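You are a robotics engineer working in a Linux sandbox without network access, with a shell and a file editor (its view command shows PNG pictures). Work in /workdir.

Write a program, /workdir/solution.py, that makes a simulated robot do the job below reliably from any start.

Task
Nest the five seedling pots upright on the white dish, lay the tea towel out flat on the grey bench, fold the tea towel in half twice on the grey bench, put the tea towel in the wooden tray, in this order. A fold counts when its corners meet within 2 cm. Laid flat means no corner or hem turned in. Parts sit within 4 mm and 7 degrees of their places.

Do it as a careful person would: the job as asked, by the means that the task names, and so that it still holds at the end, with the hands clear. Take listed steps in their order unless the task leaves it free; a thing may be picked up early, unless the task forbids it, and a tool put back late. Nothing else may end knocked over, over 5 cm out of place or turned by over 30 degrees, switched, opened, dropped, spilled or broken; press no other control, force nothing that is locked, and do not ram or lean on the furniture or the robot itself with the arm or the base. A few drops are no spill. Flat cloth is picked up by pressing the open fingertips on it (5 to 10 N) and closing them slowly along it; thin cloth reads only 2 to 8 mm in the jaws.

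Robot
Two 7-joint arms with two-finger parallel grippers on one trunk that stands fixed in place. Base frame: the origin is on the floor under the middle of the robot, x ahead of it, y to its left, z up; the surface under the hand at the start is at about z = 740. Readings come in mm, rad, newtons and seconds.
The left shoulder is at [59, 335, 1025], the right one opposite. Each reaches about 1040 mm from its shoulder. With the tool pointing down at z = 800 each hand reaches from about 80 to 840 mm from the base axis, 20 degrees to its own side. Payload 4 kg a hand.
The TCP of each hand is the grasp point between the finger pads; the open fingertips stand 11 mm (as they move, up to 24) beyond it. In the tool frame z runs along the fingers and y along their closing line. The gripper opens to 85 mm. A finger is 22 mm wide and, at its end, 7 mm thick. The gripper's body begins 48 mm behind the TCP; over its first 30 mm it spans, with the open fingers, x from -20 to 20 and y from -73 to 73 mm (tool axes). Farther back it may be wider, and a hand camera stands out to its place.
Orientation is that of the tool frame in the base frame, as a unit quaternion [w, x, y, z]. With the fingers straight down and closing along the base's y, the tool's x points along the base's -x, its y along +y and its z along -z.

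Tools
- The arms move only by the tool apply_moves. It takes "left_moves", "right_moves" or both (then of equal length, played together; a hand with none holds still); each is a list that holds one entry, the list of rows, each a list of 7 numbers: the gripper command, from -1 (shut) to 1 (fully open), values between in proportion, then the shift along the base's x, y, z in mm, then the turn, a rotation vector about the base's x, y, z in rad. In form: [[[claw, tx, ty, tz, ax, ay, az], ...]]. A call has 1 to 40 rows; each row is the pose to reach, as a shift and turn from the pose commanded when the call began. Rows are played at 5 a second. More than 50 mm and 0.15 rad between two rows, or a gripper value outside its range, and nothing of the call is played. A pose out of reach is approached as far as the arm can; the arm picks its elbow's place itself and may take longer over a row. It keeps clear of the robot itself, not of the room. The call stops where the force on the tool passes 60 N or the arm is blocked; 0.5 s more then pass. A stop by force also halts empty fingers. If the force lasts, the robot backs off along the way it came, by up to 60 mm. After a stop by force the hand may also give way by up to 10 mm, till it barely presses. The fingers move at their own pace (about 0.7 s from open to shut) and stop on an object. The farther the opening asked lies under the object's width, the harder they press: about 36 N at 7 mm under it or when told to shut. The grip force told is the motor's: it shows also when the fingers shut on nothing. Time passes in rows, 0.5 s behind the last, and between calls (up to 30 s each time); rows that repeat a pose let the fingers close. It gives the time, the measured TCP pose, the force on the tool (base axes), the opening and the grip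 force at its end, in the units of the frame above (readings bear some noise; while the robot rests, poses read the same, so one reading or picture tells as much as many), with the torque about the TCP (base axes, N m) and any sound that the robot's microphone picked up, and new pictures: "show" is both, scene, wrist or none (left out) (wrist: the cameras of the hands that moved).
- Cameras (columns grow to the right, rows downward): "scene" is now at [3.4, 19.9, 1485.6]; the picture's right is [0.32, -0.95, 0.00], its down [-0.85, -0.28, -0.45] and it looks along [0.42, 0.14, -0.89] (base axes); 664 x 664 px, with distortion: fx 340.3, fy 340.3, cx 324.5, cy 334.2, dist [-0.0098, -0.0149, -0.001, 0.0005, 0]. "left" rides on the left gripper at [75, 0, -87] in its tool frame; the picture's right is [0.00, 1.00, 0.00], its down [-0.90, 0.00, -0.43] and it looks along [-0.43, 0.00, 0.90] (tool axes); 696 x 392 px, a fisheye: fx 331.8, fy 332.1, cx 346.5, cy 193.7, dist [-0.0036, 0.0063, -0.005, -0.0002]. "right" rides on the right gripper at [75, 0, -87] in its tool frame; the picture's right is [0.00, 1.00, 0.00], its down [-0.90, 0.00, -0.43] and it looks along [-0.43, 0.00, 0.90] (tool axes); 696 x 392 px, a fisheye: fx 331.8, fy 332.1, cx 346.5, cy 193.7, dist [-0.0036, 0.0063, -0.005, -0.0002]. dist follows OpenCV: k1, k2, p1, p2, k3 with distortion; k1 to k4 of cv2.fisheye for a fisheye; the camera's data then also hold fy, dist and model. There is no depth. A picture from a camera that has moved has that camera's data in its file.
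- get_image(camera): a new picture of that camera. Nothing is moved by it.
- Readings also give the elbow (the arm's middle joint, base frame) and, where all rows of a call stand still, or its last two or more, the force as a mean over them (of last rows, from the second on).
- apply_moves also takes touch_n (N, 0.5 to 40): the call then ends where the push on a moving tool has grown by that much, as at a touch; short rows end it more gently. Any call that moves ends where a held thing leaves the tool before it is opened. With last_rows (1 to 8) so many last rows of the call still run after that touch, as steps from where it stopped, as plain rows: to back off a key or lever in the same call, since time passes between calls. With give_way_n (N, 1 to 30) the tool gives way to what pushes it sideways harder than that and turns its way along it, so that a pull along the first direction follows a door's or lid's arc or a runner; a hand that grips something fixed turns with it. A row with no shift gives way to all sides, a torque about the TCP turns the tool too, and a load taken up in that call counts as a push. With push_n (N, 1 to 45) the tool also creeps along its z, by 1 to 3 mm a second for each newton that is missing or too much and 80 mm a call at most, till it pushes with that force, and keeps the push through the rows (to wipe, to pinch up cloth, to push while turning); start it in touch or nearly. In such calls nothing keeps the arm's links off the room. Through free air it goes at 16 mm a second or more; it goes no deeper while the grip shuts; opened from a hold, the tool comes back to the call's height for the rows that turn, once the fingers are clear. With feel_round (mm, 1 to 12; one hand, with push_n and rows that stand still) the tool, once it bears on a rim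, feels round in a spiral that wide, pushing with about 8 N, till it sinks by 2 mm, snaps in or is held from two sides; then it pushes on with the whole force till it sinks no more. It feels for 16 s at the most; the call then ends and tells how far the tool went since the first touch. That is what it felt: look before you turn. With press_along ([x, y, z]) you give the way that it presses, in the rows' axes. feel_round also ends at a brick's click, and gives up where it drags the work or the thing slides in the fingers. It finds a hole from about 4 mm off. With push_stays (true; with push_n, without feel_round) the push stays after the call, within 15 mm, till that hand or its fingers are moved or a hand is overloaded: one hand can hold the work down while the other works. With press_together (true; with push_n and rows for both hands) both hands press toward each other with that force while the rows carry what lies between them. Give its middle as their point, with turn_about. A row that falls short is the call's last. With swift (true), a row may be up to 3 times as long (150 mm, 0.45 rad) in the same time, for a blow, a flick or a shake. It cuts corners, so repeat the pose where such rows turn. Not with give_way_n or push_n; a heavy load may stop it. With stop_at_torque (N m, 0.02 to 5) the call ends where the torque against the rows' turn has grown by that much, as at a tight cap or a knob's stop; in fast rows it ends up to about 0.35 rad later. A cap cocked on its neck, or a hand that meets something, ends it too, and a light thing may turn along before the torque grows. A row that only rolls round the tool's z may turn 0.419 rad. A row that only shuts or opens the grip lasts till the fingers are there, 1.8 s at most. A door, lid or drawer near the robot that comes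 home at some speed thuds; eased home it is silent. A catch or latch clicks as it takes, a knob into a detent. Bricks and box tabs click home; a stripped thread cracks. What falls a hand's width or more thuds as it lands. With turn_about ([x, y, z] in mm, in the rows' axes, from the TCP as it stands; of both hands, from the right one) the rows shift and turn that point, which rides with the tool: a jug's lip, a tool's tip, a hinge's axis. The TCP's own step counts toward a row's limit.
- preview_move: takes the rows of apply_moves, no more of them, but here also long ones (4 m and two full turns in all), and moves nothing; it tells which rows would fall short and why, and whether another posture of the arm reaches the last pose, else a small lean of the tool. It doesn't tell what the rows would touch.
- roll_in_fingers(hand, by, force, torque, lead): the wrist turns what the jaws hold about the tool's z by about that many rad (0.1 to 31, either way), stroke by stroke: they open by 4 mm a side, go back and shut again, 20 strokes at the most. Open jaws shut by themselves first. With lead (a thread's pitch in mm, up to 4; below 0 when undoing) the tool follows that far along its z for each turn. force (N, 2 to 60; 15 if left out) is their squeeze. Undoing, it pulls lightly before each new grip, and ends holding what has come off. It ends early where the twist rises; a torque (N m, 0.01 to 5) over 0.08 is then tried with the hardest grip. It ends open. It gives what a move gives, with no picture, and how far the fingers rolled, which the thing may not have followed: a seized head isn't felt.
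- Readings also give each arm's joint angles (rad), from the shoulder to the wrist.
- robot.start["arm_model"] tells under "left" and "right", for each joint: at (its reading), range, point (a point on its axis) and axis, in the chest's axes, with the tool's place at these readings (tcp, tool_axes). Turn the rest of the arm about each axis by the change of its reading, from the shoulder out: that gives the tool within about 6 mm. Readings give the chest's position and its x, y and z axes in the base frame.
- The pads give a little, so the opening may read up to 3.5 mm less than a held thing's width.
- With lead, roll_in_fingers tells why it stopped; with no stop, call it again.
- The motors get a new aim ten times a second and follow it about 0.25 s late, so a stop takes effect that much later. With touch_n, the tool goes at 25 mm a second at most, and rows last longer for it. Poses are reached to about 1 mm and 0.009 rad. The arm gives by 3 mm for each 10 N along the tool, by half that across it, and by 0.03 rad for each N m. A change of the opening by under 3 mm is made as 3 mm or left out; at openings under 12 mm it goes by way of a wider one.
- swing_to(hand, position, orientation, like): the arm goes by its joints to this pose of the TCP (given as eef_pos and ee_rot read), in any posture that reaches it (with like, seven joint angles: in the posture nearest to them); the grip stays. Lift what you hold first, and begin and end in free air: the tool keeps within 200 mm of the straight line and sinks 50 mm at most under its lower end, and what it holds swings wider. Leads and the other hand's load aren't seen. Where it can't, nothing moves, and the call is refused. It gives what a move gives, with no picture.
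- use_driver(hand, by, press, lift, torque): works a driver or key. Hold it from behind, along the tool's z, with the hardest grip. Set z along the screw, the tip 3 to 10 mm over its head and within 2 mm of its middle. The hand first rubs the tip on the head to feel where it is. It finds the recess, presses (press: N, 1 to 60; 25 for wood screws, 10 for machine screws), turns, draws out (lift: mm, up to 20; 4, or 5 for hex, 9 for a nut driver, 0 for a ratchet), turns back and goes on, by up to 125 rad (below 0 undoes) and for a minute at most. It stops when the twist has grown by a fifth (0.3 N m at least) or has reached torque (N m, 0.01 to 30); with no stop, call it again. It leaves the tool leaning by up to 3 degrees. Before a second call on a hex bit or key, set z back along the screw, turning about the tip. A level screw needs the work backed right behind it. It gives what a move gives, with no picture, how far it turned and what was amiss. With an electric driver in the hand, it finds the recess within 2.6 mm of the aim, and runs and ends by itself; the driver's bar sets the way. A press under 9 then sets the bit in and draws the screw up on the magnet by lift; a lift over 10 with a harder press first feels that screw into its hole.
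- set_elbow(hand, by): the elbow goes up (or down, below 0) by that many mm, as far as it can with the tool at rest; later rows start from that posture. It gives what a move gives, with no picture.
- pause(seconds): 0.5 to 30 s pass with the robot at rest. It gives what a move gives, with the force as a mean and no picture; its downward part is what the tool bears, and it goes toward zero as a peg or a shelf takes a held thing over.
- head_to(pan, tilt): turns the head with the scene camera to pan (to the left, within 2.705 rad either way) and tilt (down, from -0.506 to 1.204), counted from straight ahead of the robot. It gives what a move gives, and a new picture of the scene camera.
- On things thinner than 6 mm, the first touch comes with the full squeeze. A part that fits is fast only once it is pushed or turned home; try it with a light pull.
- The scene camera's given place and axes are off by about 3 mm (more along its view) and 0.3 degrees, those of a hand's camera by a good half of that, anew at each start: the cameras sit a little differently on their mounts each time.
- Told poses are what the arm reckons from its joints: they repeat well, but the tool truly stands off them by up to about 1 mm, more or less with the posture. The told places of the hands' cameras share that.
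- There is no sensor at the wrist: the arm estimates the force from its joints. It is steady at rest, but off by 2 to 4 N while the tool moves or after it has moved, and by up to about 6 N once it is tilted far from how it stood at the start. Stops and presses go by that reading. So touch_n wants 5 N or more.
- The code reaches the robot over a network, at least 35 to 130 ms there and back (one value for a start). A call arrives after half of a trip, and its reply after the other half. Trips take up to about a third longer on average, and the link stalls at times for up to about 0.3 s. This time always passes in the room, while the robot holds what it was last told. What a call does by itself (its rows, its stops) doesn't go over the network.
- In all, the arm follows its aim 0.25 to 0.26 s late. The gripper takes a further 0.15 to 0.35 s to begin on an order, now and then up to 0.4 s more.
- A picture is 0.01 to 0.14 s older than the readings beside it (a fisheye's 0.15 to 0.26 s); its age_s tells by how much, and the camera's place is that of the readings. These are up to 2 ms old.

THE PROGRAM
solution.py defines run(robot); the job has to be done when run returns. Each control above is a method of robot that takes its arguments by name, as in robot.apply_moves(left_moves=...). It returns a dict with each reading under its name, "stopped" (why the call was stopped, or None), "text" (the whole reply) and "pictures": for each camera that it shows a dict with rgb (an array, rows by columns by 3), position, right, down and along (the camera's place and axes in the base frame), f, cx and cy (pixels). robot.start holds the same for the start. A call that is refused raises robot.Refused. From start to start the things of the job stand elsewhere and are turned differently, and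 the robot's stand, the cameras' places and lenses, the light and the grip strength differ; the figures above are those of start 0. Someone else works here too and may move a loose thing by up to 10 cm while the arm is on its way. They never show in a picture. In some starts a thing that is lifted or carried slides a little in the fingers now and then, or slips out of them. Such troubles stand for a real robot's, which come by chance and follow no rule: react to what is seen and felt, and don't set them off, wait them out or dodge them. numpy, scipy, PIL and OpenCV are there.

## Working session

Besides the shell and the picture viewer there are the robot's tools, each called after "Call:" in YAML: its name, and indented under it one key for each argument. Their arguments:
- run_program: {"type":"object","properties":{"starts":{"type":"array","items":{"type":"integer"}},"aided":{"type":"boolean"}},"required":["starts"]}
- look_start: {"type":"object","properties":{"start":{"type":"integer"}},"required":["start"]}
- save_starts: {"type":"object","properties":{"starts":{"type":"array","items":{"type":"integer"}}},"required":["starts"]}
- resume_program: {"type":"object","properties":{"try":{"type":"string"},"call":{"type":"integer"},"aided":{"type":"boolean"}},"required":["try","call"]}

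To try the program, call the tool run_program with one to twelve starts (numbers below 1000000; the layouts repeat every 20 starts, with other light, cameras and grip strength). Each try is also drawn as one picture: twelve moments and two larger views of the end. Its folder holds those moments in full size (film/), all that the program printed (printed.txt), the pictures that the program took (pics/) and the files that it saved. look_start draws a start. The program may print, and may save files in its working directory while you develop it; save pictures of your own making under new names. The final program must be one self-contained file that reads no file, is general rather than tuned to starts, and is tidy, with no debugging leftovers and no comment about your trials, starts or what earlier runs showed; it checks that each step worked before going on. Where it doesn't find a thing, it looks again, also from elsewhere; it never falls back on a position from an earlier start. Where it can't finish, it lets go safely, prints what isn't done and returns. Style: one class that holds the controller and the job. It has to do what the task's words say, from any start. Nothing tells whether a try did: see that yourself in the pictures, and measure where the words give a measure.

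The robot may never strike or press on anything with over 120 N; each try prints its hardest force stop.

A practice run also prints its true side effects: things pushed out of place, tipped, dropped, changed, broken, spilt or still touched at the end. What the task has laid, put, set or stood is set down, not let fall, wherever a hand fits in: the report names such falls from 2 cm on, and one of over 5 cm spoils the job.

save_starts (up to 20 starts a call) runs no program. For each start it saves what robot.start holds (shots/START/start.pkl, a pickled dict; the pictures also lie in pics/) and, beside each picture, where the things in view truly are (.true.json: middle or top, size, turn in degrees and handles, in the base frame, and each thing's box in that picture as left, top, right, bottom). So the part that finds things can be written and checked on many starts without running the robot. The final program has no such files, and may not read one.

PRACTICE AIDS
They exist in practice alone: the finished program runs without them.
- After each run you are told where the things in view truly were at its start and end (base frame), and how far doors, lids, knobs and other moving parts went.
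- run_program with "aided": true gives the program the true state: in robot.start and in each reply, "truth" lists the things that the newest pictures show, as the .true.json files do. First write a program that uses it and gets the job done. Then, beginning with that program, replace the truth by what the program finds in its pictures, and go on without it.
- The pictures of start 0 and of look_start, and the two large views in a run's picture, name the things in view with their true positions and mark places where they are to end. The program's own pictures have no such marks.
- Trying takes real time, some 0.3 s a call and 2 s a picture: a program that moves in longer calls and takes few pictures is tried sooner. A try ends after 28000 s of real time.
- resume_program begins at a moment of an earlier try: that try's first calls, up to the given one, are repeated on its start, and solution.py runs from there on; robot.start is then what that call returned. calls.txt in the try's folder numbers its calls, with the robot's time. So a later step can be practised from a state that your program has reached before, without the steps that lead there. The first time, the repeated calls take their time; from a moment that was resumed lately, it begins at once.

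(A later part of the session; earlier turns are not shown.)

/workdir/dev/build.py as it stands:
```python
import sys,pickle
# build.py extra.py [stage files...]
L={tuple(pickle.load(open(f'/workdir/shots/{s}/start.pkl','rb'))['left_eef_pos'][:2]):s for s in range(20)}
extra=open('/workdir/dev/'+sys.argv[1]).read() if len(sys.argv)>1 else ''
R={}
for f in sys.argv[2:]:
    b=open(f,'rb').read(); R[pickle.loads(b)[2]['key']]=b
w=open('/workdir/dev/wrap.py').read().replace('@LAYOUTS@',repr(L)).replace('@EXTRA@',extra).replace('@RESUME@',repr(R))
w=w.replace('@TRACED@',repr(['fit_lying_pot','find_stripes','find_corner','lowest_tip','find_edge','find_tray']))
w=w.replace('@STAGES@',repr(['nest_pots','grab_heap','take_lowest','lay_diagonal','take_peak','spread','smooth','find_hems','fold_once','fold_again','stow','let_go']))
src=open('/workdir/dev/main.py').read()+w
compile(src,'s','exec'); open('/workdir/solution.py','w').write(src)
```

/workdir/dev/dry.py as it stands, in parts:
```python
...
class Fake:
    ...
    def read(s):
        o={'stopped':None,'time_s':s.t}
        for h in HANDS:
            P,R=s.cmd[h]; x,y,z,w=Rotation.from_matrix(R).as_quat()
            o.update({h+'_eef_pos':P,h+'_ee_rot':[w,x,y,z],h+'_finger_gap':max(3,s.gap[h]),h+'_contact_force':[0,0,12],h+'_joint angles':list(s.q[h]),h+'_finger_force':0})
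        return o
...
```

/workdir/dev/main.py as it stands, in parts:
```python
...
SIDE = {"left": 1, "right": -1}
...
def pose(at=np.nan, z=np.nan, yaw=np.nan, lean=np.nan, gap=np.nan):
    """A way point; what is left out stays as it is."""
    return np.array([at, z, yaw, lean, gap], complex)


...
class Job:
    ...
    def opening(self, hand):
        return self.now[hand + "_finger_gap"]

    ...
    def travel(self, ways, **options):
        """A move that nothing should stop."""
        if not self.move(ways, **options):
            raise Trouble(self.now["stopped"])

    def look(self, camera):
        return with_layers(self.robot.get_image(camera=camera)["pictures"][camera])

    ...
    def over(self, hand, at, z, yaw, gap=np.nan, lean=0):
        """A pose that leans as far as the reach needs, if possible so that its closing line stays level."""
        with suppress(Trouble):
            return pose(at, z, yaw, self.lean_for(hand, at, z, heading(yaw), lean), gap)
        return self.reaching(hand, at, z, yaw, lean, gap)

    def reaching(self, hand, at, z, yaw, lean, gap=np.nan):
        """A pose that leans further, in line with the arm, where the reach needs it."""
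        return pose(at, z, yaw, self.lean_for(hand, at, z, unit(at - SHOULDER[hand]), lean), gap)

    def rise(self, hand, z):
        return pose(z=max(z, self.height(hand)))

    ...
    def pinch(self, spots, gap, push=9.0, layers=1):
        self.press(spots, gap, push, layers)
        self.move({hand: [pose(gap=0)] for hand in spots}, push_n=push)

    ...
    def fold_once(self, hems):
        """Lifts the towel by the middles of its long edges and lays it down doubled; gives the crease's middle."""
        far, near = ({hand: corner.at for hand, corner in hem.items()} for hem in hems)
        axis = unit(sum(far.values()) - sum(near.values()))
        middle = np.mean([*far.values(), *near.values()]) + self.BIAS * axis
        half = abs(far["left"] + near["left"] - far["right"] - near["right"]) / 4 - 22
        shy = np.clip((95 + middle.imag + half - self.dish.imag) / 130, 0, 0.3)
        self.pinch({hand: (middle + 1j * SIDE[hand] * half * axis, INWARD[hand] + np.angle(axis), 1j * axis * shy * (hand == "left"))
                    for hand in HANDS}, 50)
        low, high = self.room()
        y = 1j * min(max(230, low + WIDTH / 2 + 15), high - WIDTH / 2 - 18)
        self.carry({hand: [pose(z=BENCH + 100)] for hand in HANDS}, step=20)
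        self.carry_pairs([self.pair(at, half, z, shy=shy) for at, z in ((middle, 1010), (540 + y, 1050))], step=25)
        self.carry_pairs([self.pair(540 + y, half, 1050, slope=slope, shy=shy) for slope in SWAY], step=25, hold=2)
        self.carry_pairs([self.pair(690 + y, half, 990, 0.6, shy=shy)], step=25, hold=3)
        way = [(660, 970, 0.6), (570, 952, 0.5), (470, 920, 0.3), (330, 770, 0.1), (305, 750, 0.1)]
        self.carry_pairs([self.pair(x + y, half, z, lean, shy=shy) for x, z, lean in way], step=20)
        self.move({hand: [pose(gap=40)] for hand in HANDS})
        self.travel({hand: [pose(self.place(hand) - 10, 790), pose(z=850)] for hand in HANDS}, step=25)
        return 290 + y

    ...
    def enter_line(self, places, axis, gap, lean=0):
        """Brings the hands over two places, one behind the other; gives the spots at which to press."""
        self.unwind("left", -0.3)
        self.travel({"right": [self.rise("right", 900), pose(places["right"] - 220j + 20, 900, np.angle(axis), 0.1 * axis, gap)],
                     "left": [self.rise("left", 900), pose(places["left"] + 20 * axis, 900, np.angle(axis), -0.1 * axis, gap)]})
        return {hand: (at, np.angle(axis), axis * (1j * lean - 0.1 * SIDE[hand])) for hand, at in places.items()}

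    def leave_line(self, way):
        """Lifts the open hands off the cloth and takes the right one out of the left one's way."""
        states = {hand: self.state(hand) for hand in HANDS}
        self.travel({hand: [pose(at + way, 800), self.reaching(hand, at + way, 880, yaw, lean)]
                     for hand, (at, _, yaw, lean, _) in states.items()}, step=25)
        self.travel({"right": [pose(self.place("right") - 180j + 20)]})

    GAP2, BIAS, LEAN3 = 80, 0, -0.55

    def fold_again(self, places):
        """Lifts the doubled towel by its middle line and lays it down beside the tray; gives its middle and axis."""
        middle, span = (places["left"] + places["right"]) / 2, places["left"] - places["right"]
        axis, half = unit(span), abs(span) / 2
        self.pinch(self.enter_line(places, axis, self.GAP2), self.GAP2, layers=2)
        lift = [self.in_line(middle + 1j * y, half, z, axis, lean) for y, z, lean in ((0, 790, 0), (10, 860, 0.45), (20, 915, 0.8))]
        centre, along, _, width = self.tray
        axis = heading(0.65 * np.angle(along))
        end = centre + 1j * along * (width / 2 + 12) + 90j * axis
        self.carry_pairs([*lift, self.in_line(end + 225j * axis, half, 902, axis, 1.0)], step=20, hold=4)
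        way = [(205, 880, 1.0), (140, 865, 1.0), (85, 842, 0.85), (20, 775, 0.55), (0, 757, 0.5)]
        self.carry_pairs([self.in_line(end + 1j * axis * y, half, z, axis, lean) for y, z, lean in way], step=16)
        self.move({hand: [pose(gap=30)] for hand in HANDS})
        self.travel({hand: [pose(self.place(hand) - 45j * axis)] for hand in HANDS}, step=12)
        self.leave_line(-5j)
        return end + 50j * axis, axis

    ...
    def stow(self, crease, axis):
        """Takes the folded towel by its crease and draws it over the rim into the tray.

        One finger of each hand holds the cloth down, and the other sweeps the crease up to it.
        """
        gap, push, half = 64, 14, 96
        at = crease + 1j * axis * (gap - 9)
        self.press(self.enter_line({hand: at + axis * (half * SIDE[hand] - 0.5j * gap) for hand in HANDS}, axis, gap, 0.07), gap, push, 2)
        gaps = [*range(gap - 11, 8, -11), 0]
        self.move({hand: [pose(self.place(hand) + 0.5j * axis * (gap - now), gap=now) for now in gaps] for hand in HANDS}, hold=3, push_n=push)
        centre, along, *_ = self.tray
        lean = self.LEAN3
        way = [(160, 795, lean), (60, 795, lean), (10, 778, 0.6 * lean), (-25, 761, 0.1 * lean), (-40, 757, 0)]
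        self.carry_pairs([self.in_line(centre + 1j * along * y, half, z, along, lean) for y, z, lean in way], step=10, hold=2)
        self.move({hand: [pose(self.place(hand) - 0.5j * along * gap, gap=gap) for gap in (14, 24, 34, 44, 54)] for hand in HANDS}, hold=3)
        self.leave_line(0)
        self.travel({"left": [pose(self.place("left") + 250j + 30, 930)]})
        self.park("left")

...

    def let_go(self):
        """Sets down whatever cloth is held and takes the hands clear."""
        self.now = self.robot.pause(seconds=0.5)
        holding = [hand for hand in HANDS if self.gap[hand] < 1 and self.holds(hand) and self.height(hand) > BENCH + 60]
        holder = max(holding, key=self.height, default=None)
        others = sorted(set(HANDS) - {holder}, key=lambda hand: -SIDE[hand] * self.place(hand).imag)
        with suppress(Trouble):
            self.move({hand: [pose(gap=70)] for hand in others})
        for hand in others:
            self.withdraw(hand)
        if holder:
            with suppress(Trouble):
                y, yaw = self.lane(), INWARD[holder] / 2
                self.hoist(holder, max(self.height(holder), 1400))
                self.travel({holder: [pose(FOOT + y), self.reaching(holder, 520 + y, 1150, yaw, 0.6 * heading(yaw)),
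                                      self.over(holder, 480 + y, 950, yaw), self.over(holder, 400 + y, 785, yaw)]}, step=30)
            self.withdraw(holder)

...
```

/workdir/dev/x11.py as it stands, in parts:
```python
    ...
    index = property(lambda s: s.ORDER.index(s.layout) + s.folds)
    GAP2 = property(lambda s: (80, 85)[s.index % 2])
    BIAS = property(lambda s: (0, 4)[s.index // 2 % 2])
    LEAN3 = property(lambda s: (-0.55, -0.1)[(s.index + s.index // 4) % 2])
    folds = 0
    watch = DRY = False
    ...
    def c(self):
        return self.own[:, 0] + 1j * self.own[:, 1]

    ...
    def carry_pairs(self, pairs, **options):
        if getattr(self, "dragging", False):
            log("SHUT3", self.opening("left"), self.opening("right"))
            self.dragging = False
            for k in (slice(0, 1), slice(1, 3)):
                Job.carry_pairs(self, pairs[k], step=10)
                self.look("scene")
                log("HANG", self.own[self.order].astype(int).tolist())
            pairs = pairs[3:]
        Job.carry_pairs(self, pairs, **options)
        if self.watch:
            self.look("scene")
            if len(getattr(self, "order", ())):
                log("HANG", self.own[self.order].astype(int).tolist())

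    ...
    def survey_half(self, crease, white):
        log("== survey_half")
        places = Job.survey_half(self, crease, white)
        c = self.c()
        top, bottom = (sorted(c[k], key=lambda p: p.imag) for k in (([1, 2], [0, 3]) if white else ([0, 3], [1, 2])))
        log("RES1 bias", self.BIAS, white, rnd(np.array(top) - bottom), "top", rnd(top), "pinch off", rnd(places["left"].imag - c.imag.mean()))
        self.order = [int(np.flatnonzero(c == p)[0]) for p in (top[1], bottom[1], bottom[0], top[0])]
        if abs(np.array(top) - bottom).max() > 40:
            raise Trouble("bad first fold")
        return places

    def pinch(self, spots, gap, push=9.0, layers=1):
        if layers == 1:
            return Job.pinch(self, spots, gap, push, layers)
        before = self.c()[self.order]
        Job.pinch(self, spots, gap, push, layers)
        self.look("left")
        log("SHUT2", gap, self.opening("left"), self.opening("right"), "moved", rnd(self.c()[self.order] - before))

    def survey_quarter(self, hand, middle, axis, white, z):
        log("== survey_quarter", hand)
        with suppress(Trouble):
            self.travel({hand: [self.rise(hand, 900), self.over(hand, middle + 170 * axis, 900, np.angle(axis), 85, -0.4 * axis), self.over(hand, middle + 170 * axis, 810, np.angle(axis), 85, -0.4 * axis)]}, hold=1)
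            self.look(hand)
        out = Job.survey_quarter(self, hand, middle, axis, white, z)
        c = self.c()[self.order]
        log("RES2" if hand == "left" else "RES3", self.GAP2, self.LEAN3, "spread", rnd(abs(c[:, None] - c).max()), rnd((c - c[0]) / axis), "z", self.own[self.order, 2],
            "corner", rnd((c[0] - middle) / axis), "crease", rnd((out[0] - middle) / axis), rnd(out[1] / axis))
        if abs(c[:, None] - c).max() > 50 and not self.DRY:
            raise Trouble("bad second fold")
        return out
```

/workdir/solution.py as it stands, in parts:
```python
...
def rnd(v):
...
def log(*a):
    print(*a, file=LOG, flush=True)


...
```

View /tmp/a.png

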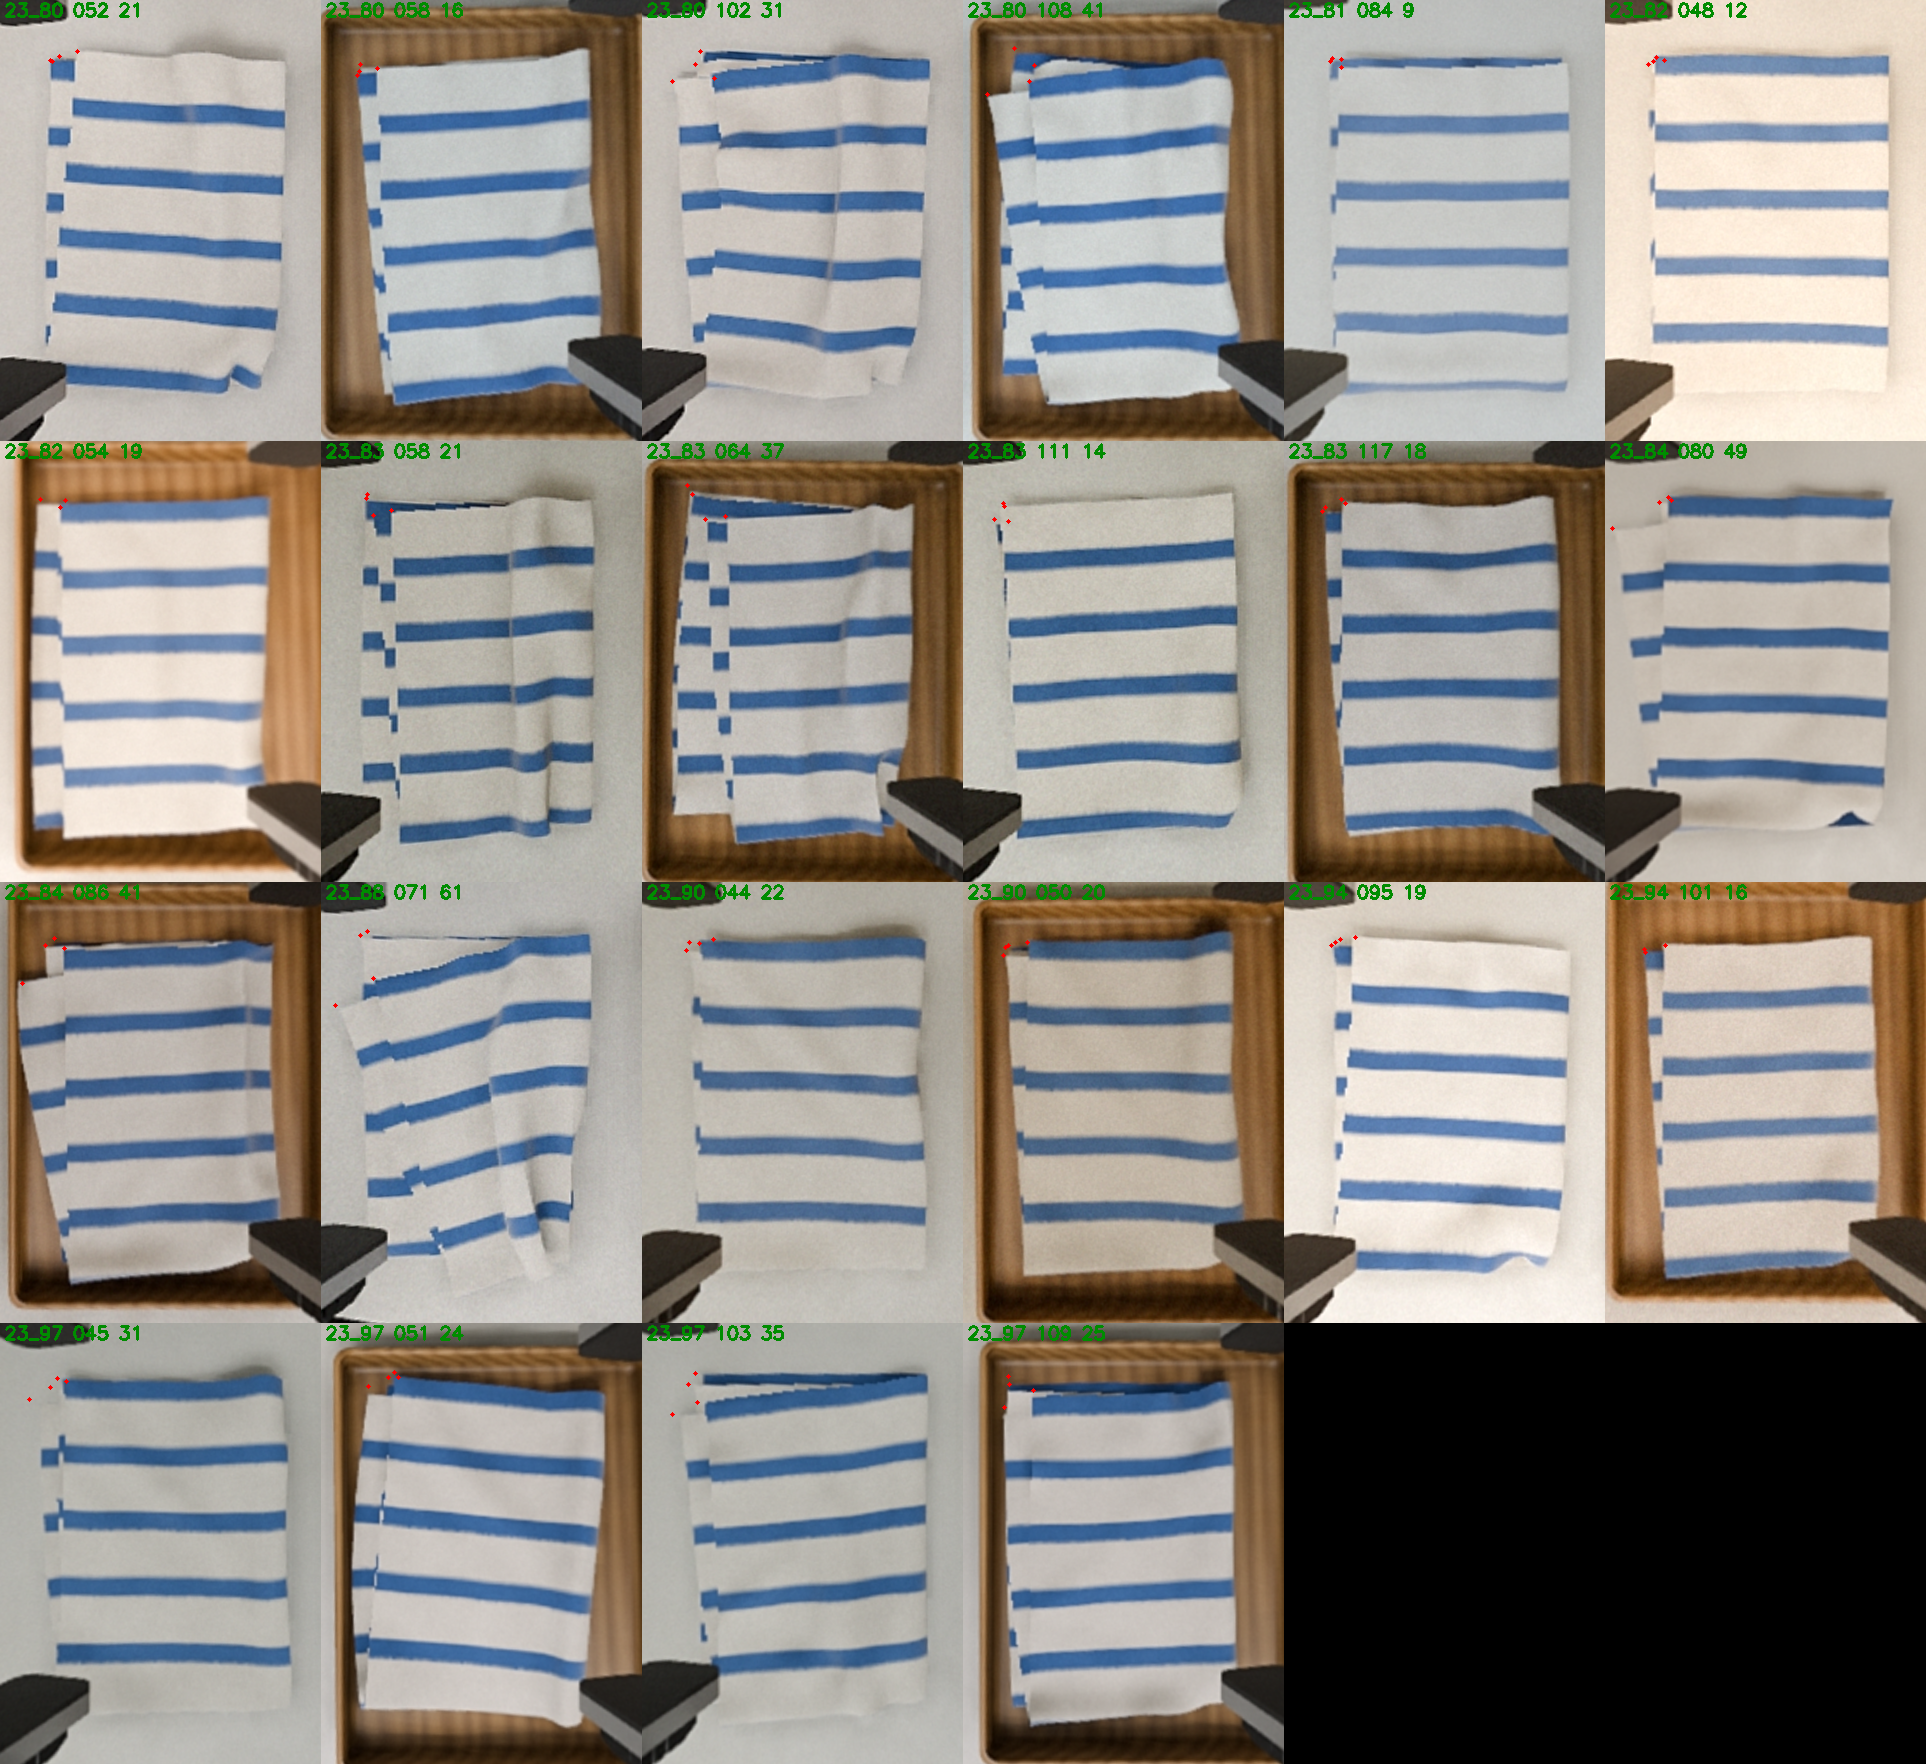

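```bash
cd /workdir && python - <<'E'
s=open('dev/main.py').read()
def rep(old,new):
    global s
    assert s.count(old)==1,old
    s=s.replace(old,new)
rep("    GAP2, BIAS, LEAN3 = 80, 0, -0.55\n\n","    SCOOP = 0.07\n\n")
rep(" + self.BIAS * axis\n","\n")
rep("self.pinch(self.enter_line(places, axis, self.GAP2), self.GAP2, layers=2)","self.pinch(self.enter_line(places, axis, 80), 80, layers=2)")
rep("axis, gap, 0.07), gap, push, 2)","axis, gap, self.SCOOP), gap, push, 2)")
rep('''        lean = self.LEAN3
        way = [(160, 795, lean), (60, 795, lean), (10, 778, 0.6 * lean), (-25, 761, 0.1 * lean), (-40, 757, 0)]
''','''        way = [(160, 795, -0.3), (60, 795, -0.3), (10, 778, -0.2), (-25, 761, -0.05), (-45, 757, 0)]
''')
open('dev/main.py','w').write(s)

x=open('dev/x11.py').read()
s=x
rep('''    GAP2 = property(lambda s: (80, 85)[s.index % 2])
    BIAS = property(lambda s: (0, 4)[s.index // 2 % 2])
    LEAN3 = property(lambda s: (-0.55, -0.1)[(s.index + s.index // 4) % 2])
''','''    SCOOP = property(lambda s: (0.02, -0.04)[s.index % 2])
''')
rep('''log("RES1 bias", self.BIAS, white,''','''log("RES1", white,''')
rep('''        top, bottom = (sorted(c[k], key=lambda p: p.imag) for k in (([1, 2], [0, 3]) if white else ([0, 3], [1, 2])))
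''','''        top, bottom = (sorted(k, key=lambda i: c[i].imag) for k in (([1, 2], [0, 3]) if white else ([0, 3], [1, 2])))
        self.order = [top[1], bottom[1], bottom[0], top[0]]
        top, bottom = list(c[top]), list(c[bottom])
''')
rep('''        self.order = [int(np.flatnonzero(c == p)[0]) for p in (top[1], bottom[1], bottom[0], top[0])]
''','')
rep('''        with suppress(Trouble):
            self.travel({hand: [self.rise(hand, 900), self.over(hand, middle + 170 * axis, 900, np.angle(axis), 85, -0.4 * axis), self.over(hand, middle + 170 * axis, 810, np.angle(axis), 85, -0.4 * axis)]}, hold=1)
            self.look(hand)
''','')
rep('''        log("RES2" if hand == "left" else "RES3", self.GAP2, self.LEAN3,''','''        with suppress(Trouble):
            side = 1j * axis * SIDE[hand]
            self.travel({hand: [self.over(hand, c[0] - 25 * axis + 100 * side, 840, np.angle(-side), 85, 0.25 * side)]}, hold=2)
            self.closeup(hand)
            self.travel({hand: [pose(z=900)]})
        self.axis = axis
        log("RES2" if hand == "left" else "RES3", self.SCOOP,''')
rep('''            log("SHUT3", self.opening("left"), self.opening("right"))
''','''            before = self.c()[self.order]
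            self.look("scene")
            log("SHUT3", self.opening("left"), self.opening("right"), "moved", rnd((self.c()[self.order] - before) / self.axis))
''')
rep('''    def let_go(self):
''','''    def closeup(self, hand):
        self.look(hand)

    def let_go(self):
''')
open('dev/x13.py','w').write(s)
E
python dev/dry.py x13.py 8 19 0 5 1 | grep -v swing && python dev/build.py x13.py && python -c "import ast;ast.parse(open('solution.py').read())"
```

```text
8 time 274
    ('fold_again', 966, 'clash upper/fore') -7.23
    ('fold_again', 971, 'clash upper/fore') -7.46
    ('survey_quarter', 90, 'stack') -12.86
19 time 277
    ('fold_again', 971, 'clash fore/wrist') -4.49
    ('fold_again', 973, 'clash fore/wrist') -11.15
    ('fold_again', 973, 'clash fore/fore') -14.76
    ('fold_again', 973, 'clash back/camera') -2.03
    ('fold_again', 974, 'clash back/camera') -10.5
    ('fold_again', 975, 'clash back/camera') -10.4
    ('leave_line', 956, 'clash back/camera') 12.14
    ('leave_line', 958, 'clash back/camera') 7.76
    ('enter_line', 949, 'left short') 4.9
    ('stow', 1004, 'clash fore/fore') -7.23
    ('stow', 1006, 'clash fore/fore') -17.61
    ('stow', 1009, 'clash back/camera') 2.74
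    ('stow', 1010, 'clash back/camera') 4.78
0 time 274
    ('survey_quarter', 90, 'stack') -27.54
5 time 275
    ('leave_line', 956, 'clash back/camera') -6.27
    ('leave_line', 958, 'clash back/camera') -17.99
    ('survey_quarter', 90, 'stack') -25.83
    ('stow', 1009, 'clash back/camera') -17.94
    ('stow', 1010, 'clash back/camera') -17.84
1 time 273
    ('survey_quarter', 90, 'stack') -5.64
```

```bash
cd /workdir && sed -i 's/c\[0\] - 25 \* axis + 100 \* side, 840, np.angle(-side), 85, 0.25 \* side/c[0] - 25 * axis + 45 * side, 820, np.angle(-side), 85, -0.25 * side/' dev/x13.py && python dev/dry.py x13.py 0 | grep -v swing && python dev/build.py x13.py && grep -n "45 \* side" solution.py
```

```text
0 time 274
1256:            self.travel({hand: [self.over(hand, c[0] - 25 * axis + 45 * side, 820, np.angle(-side), 85, -0.25 * side)]}, hold=2)
```

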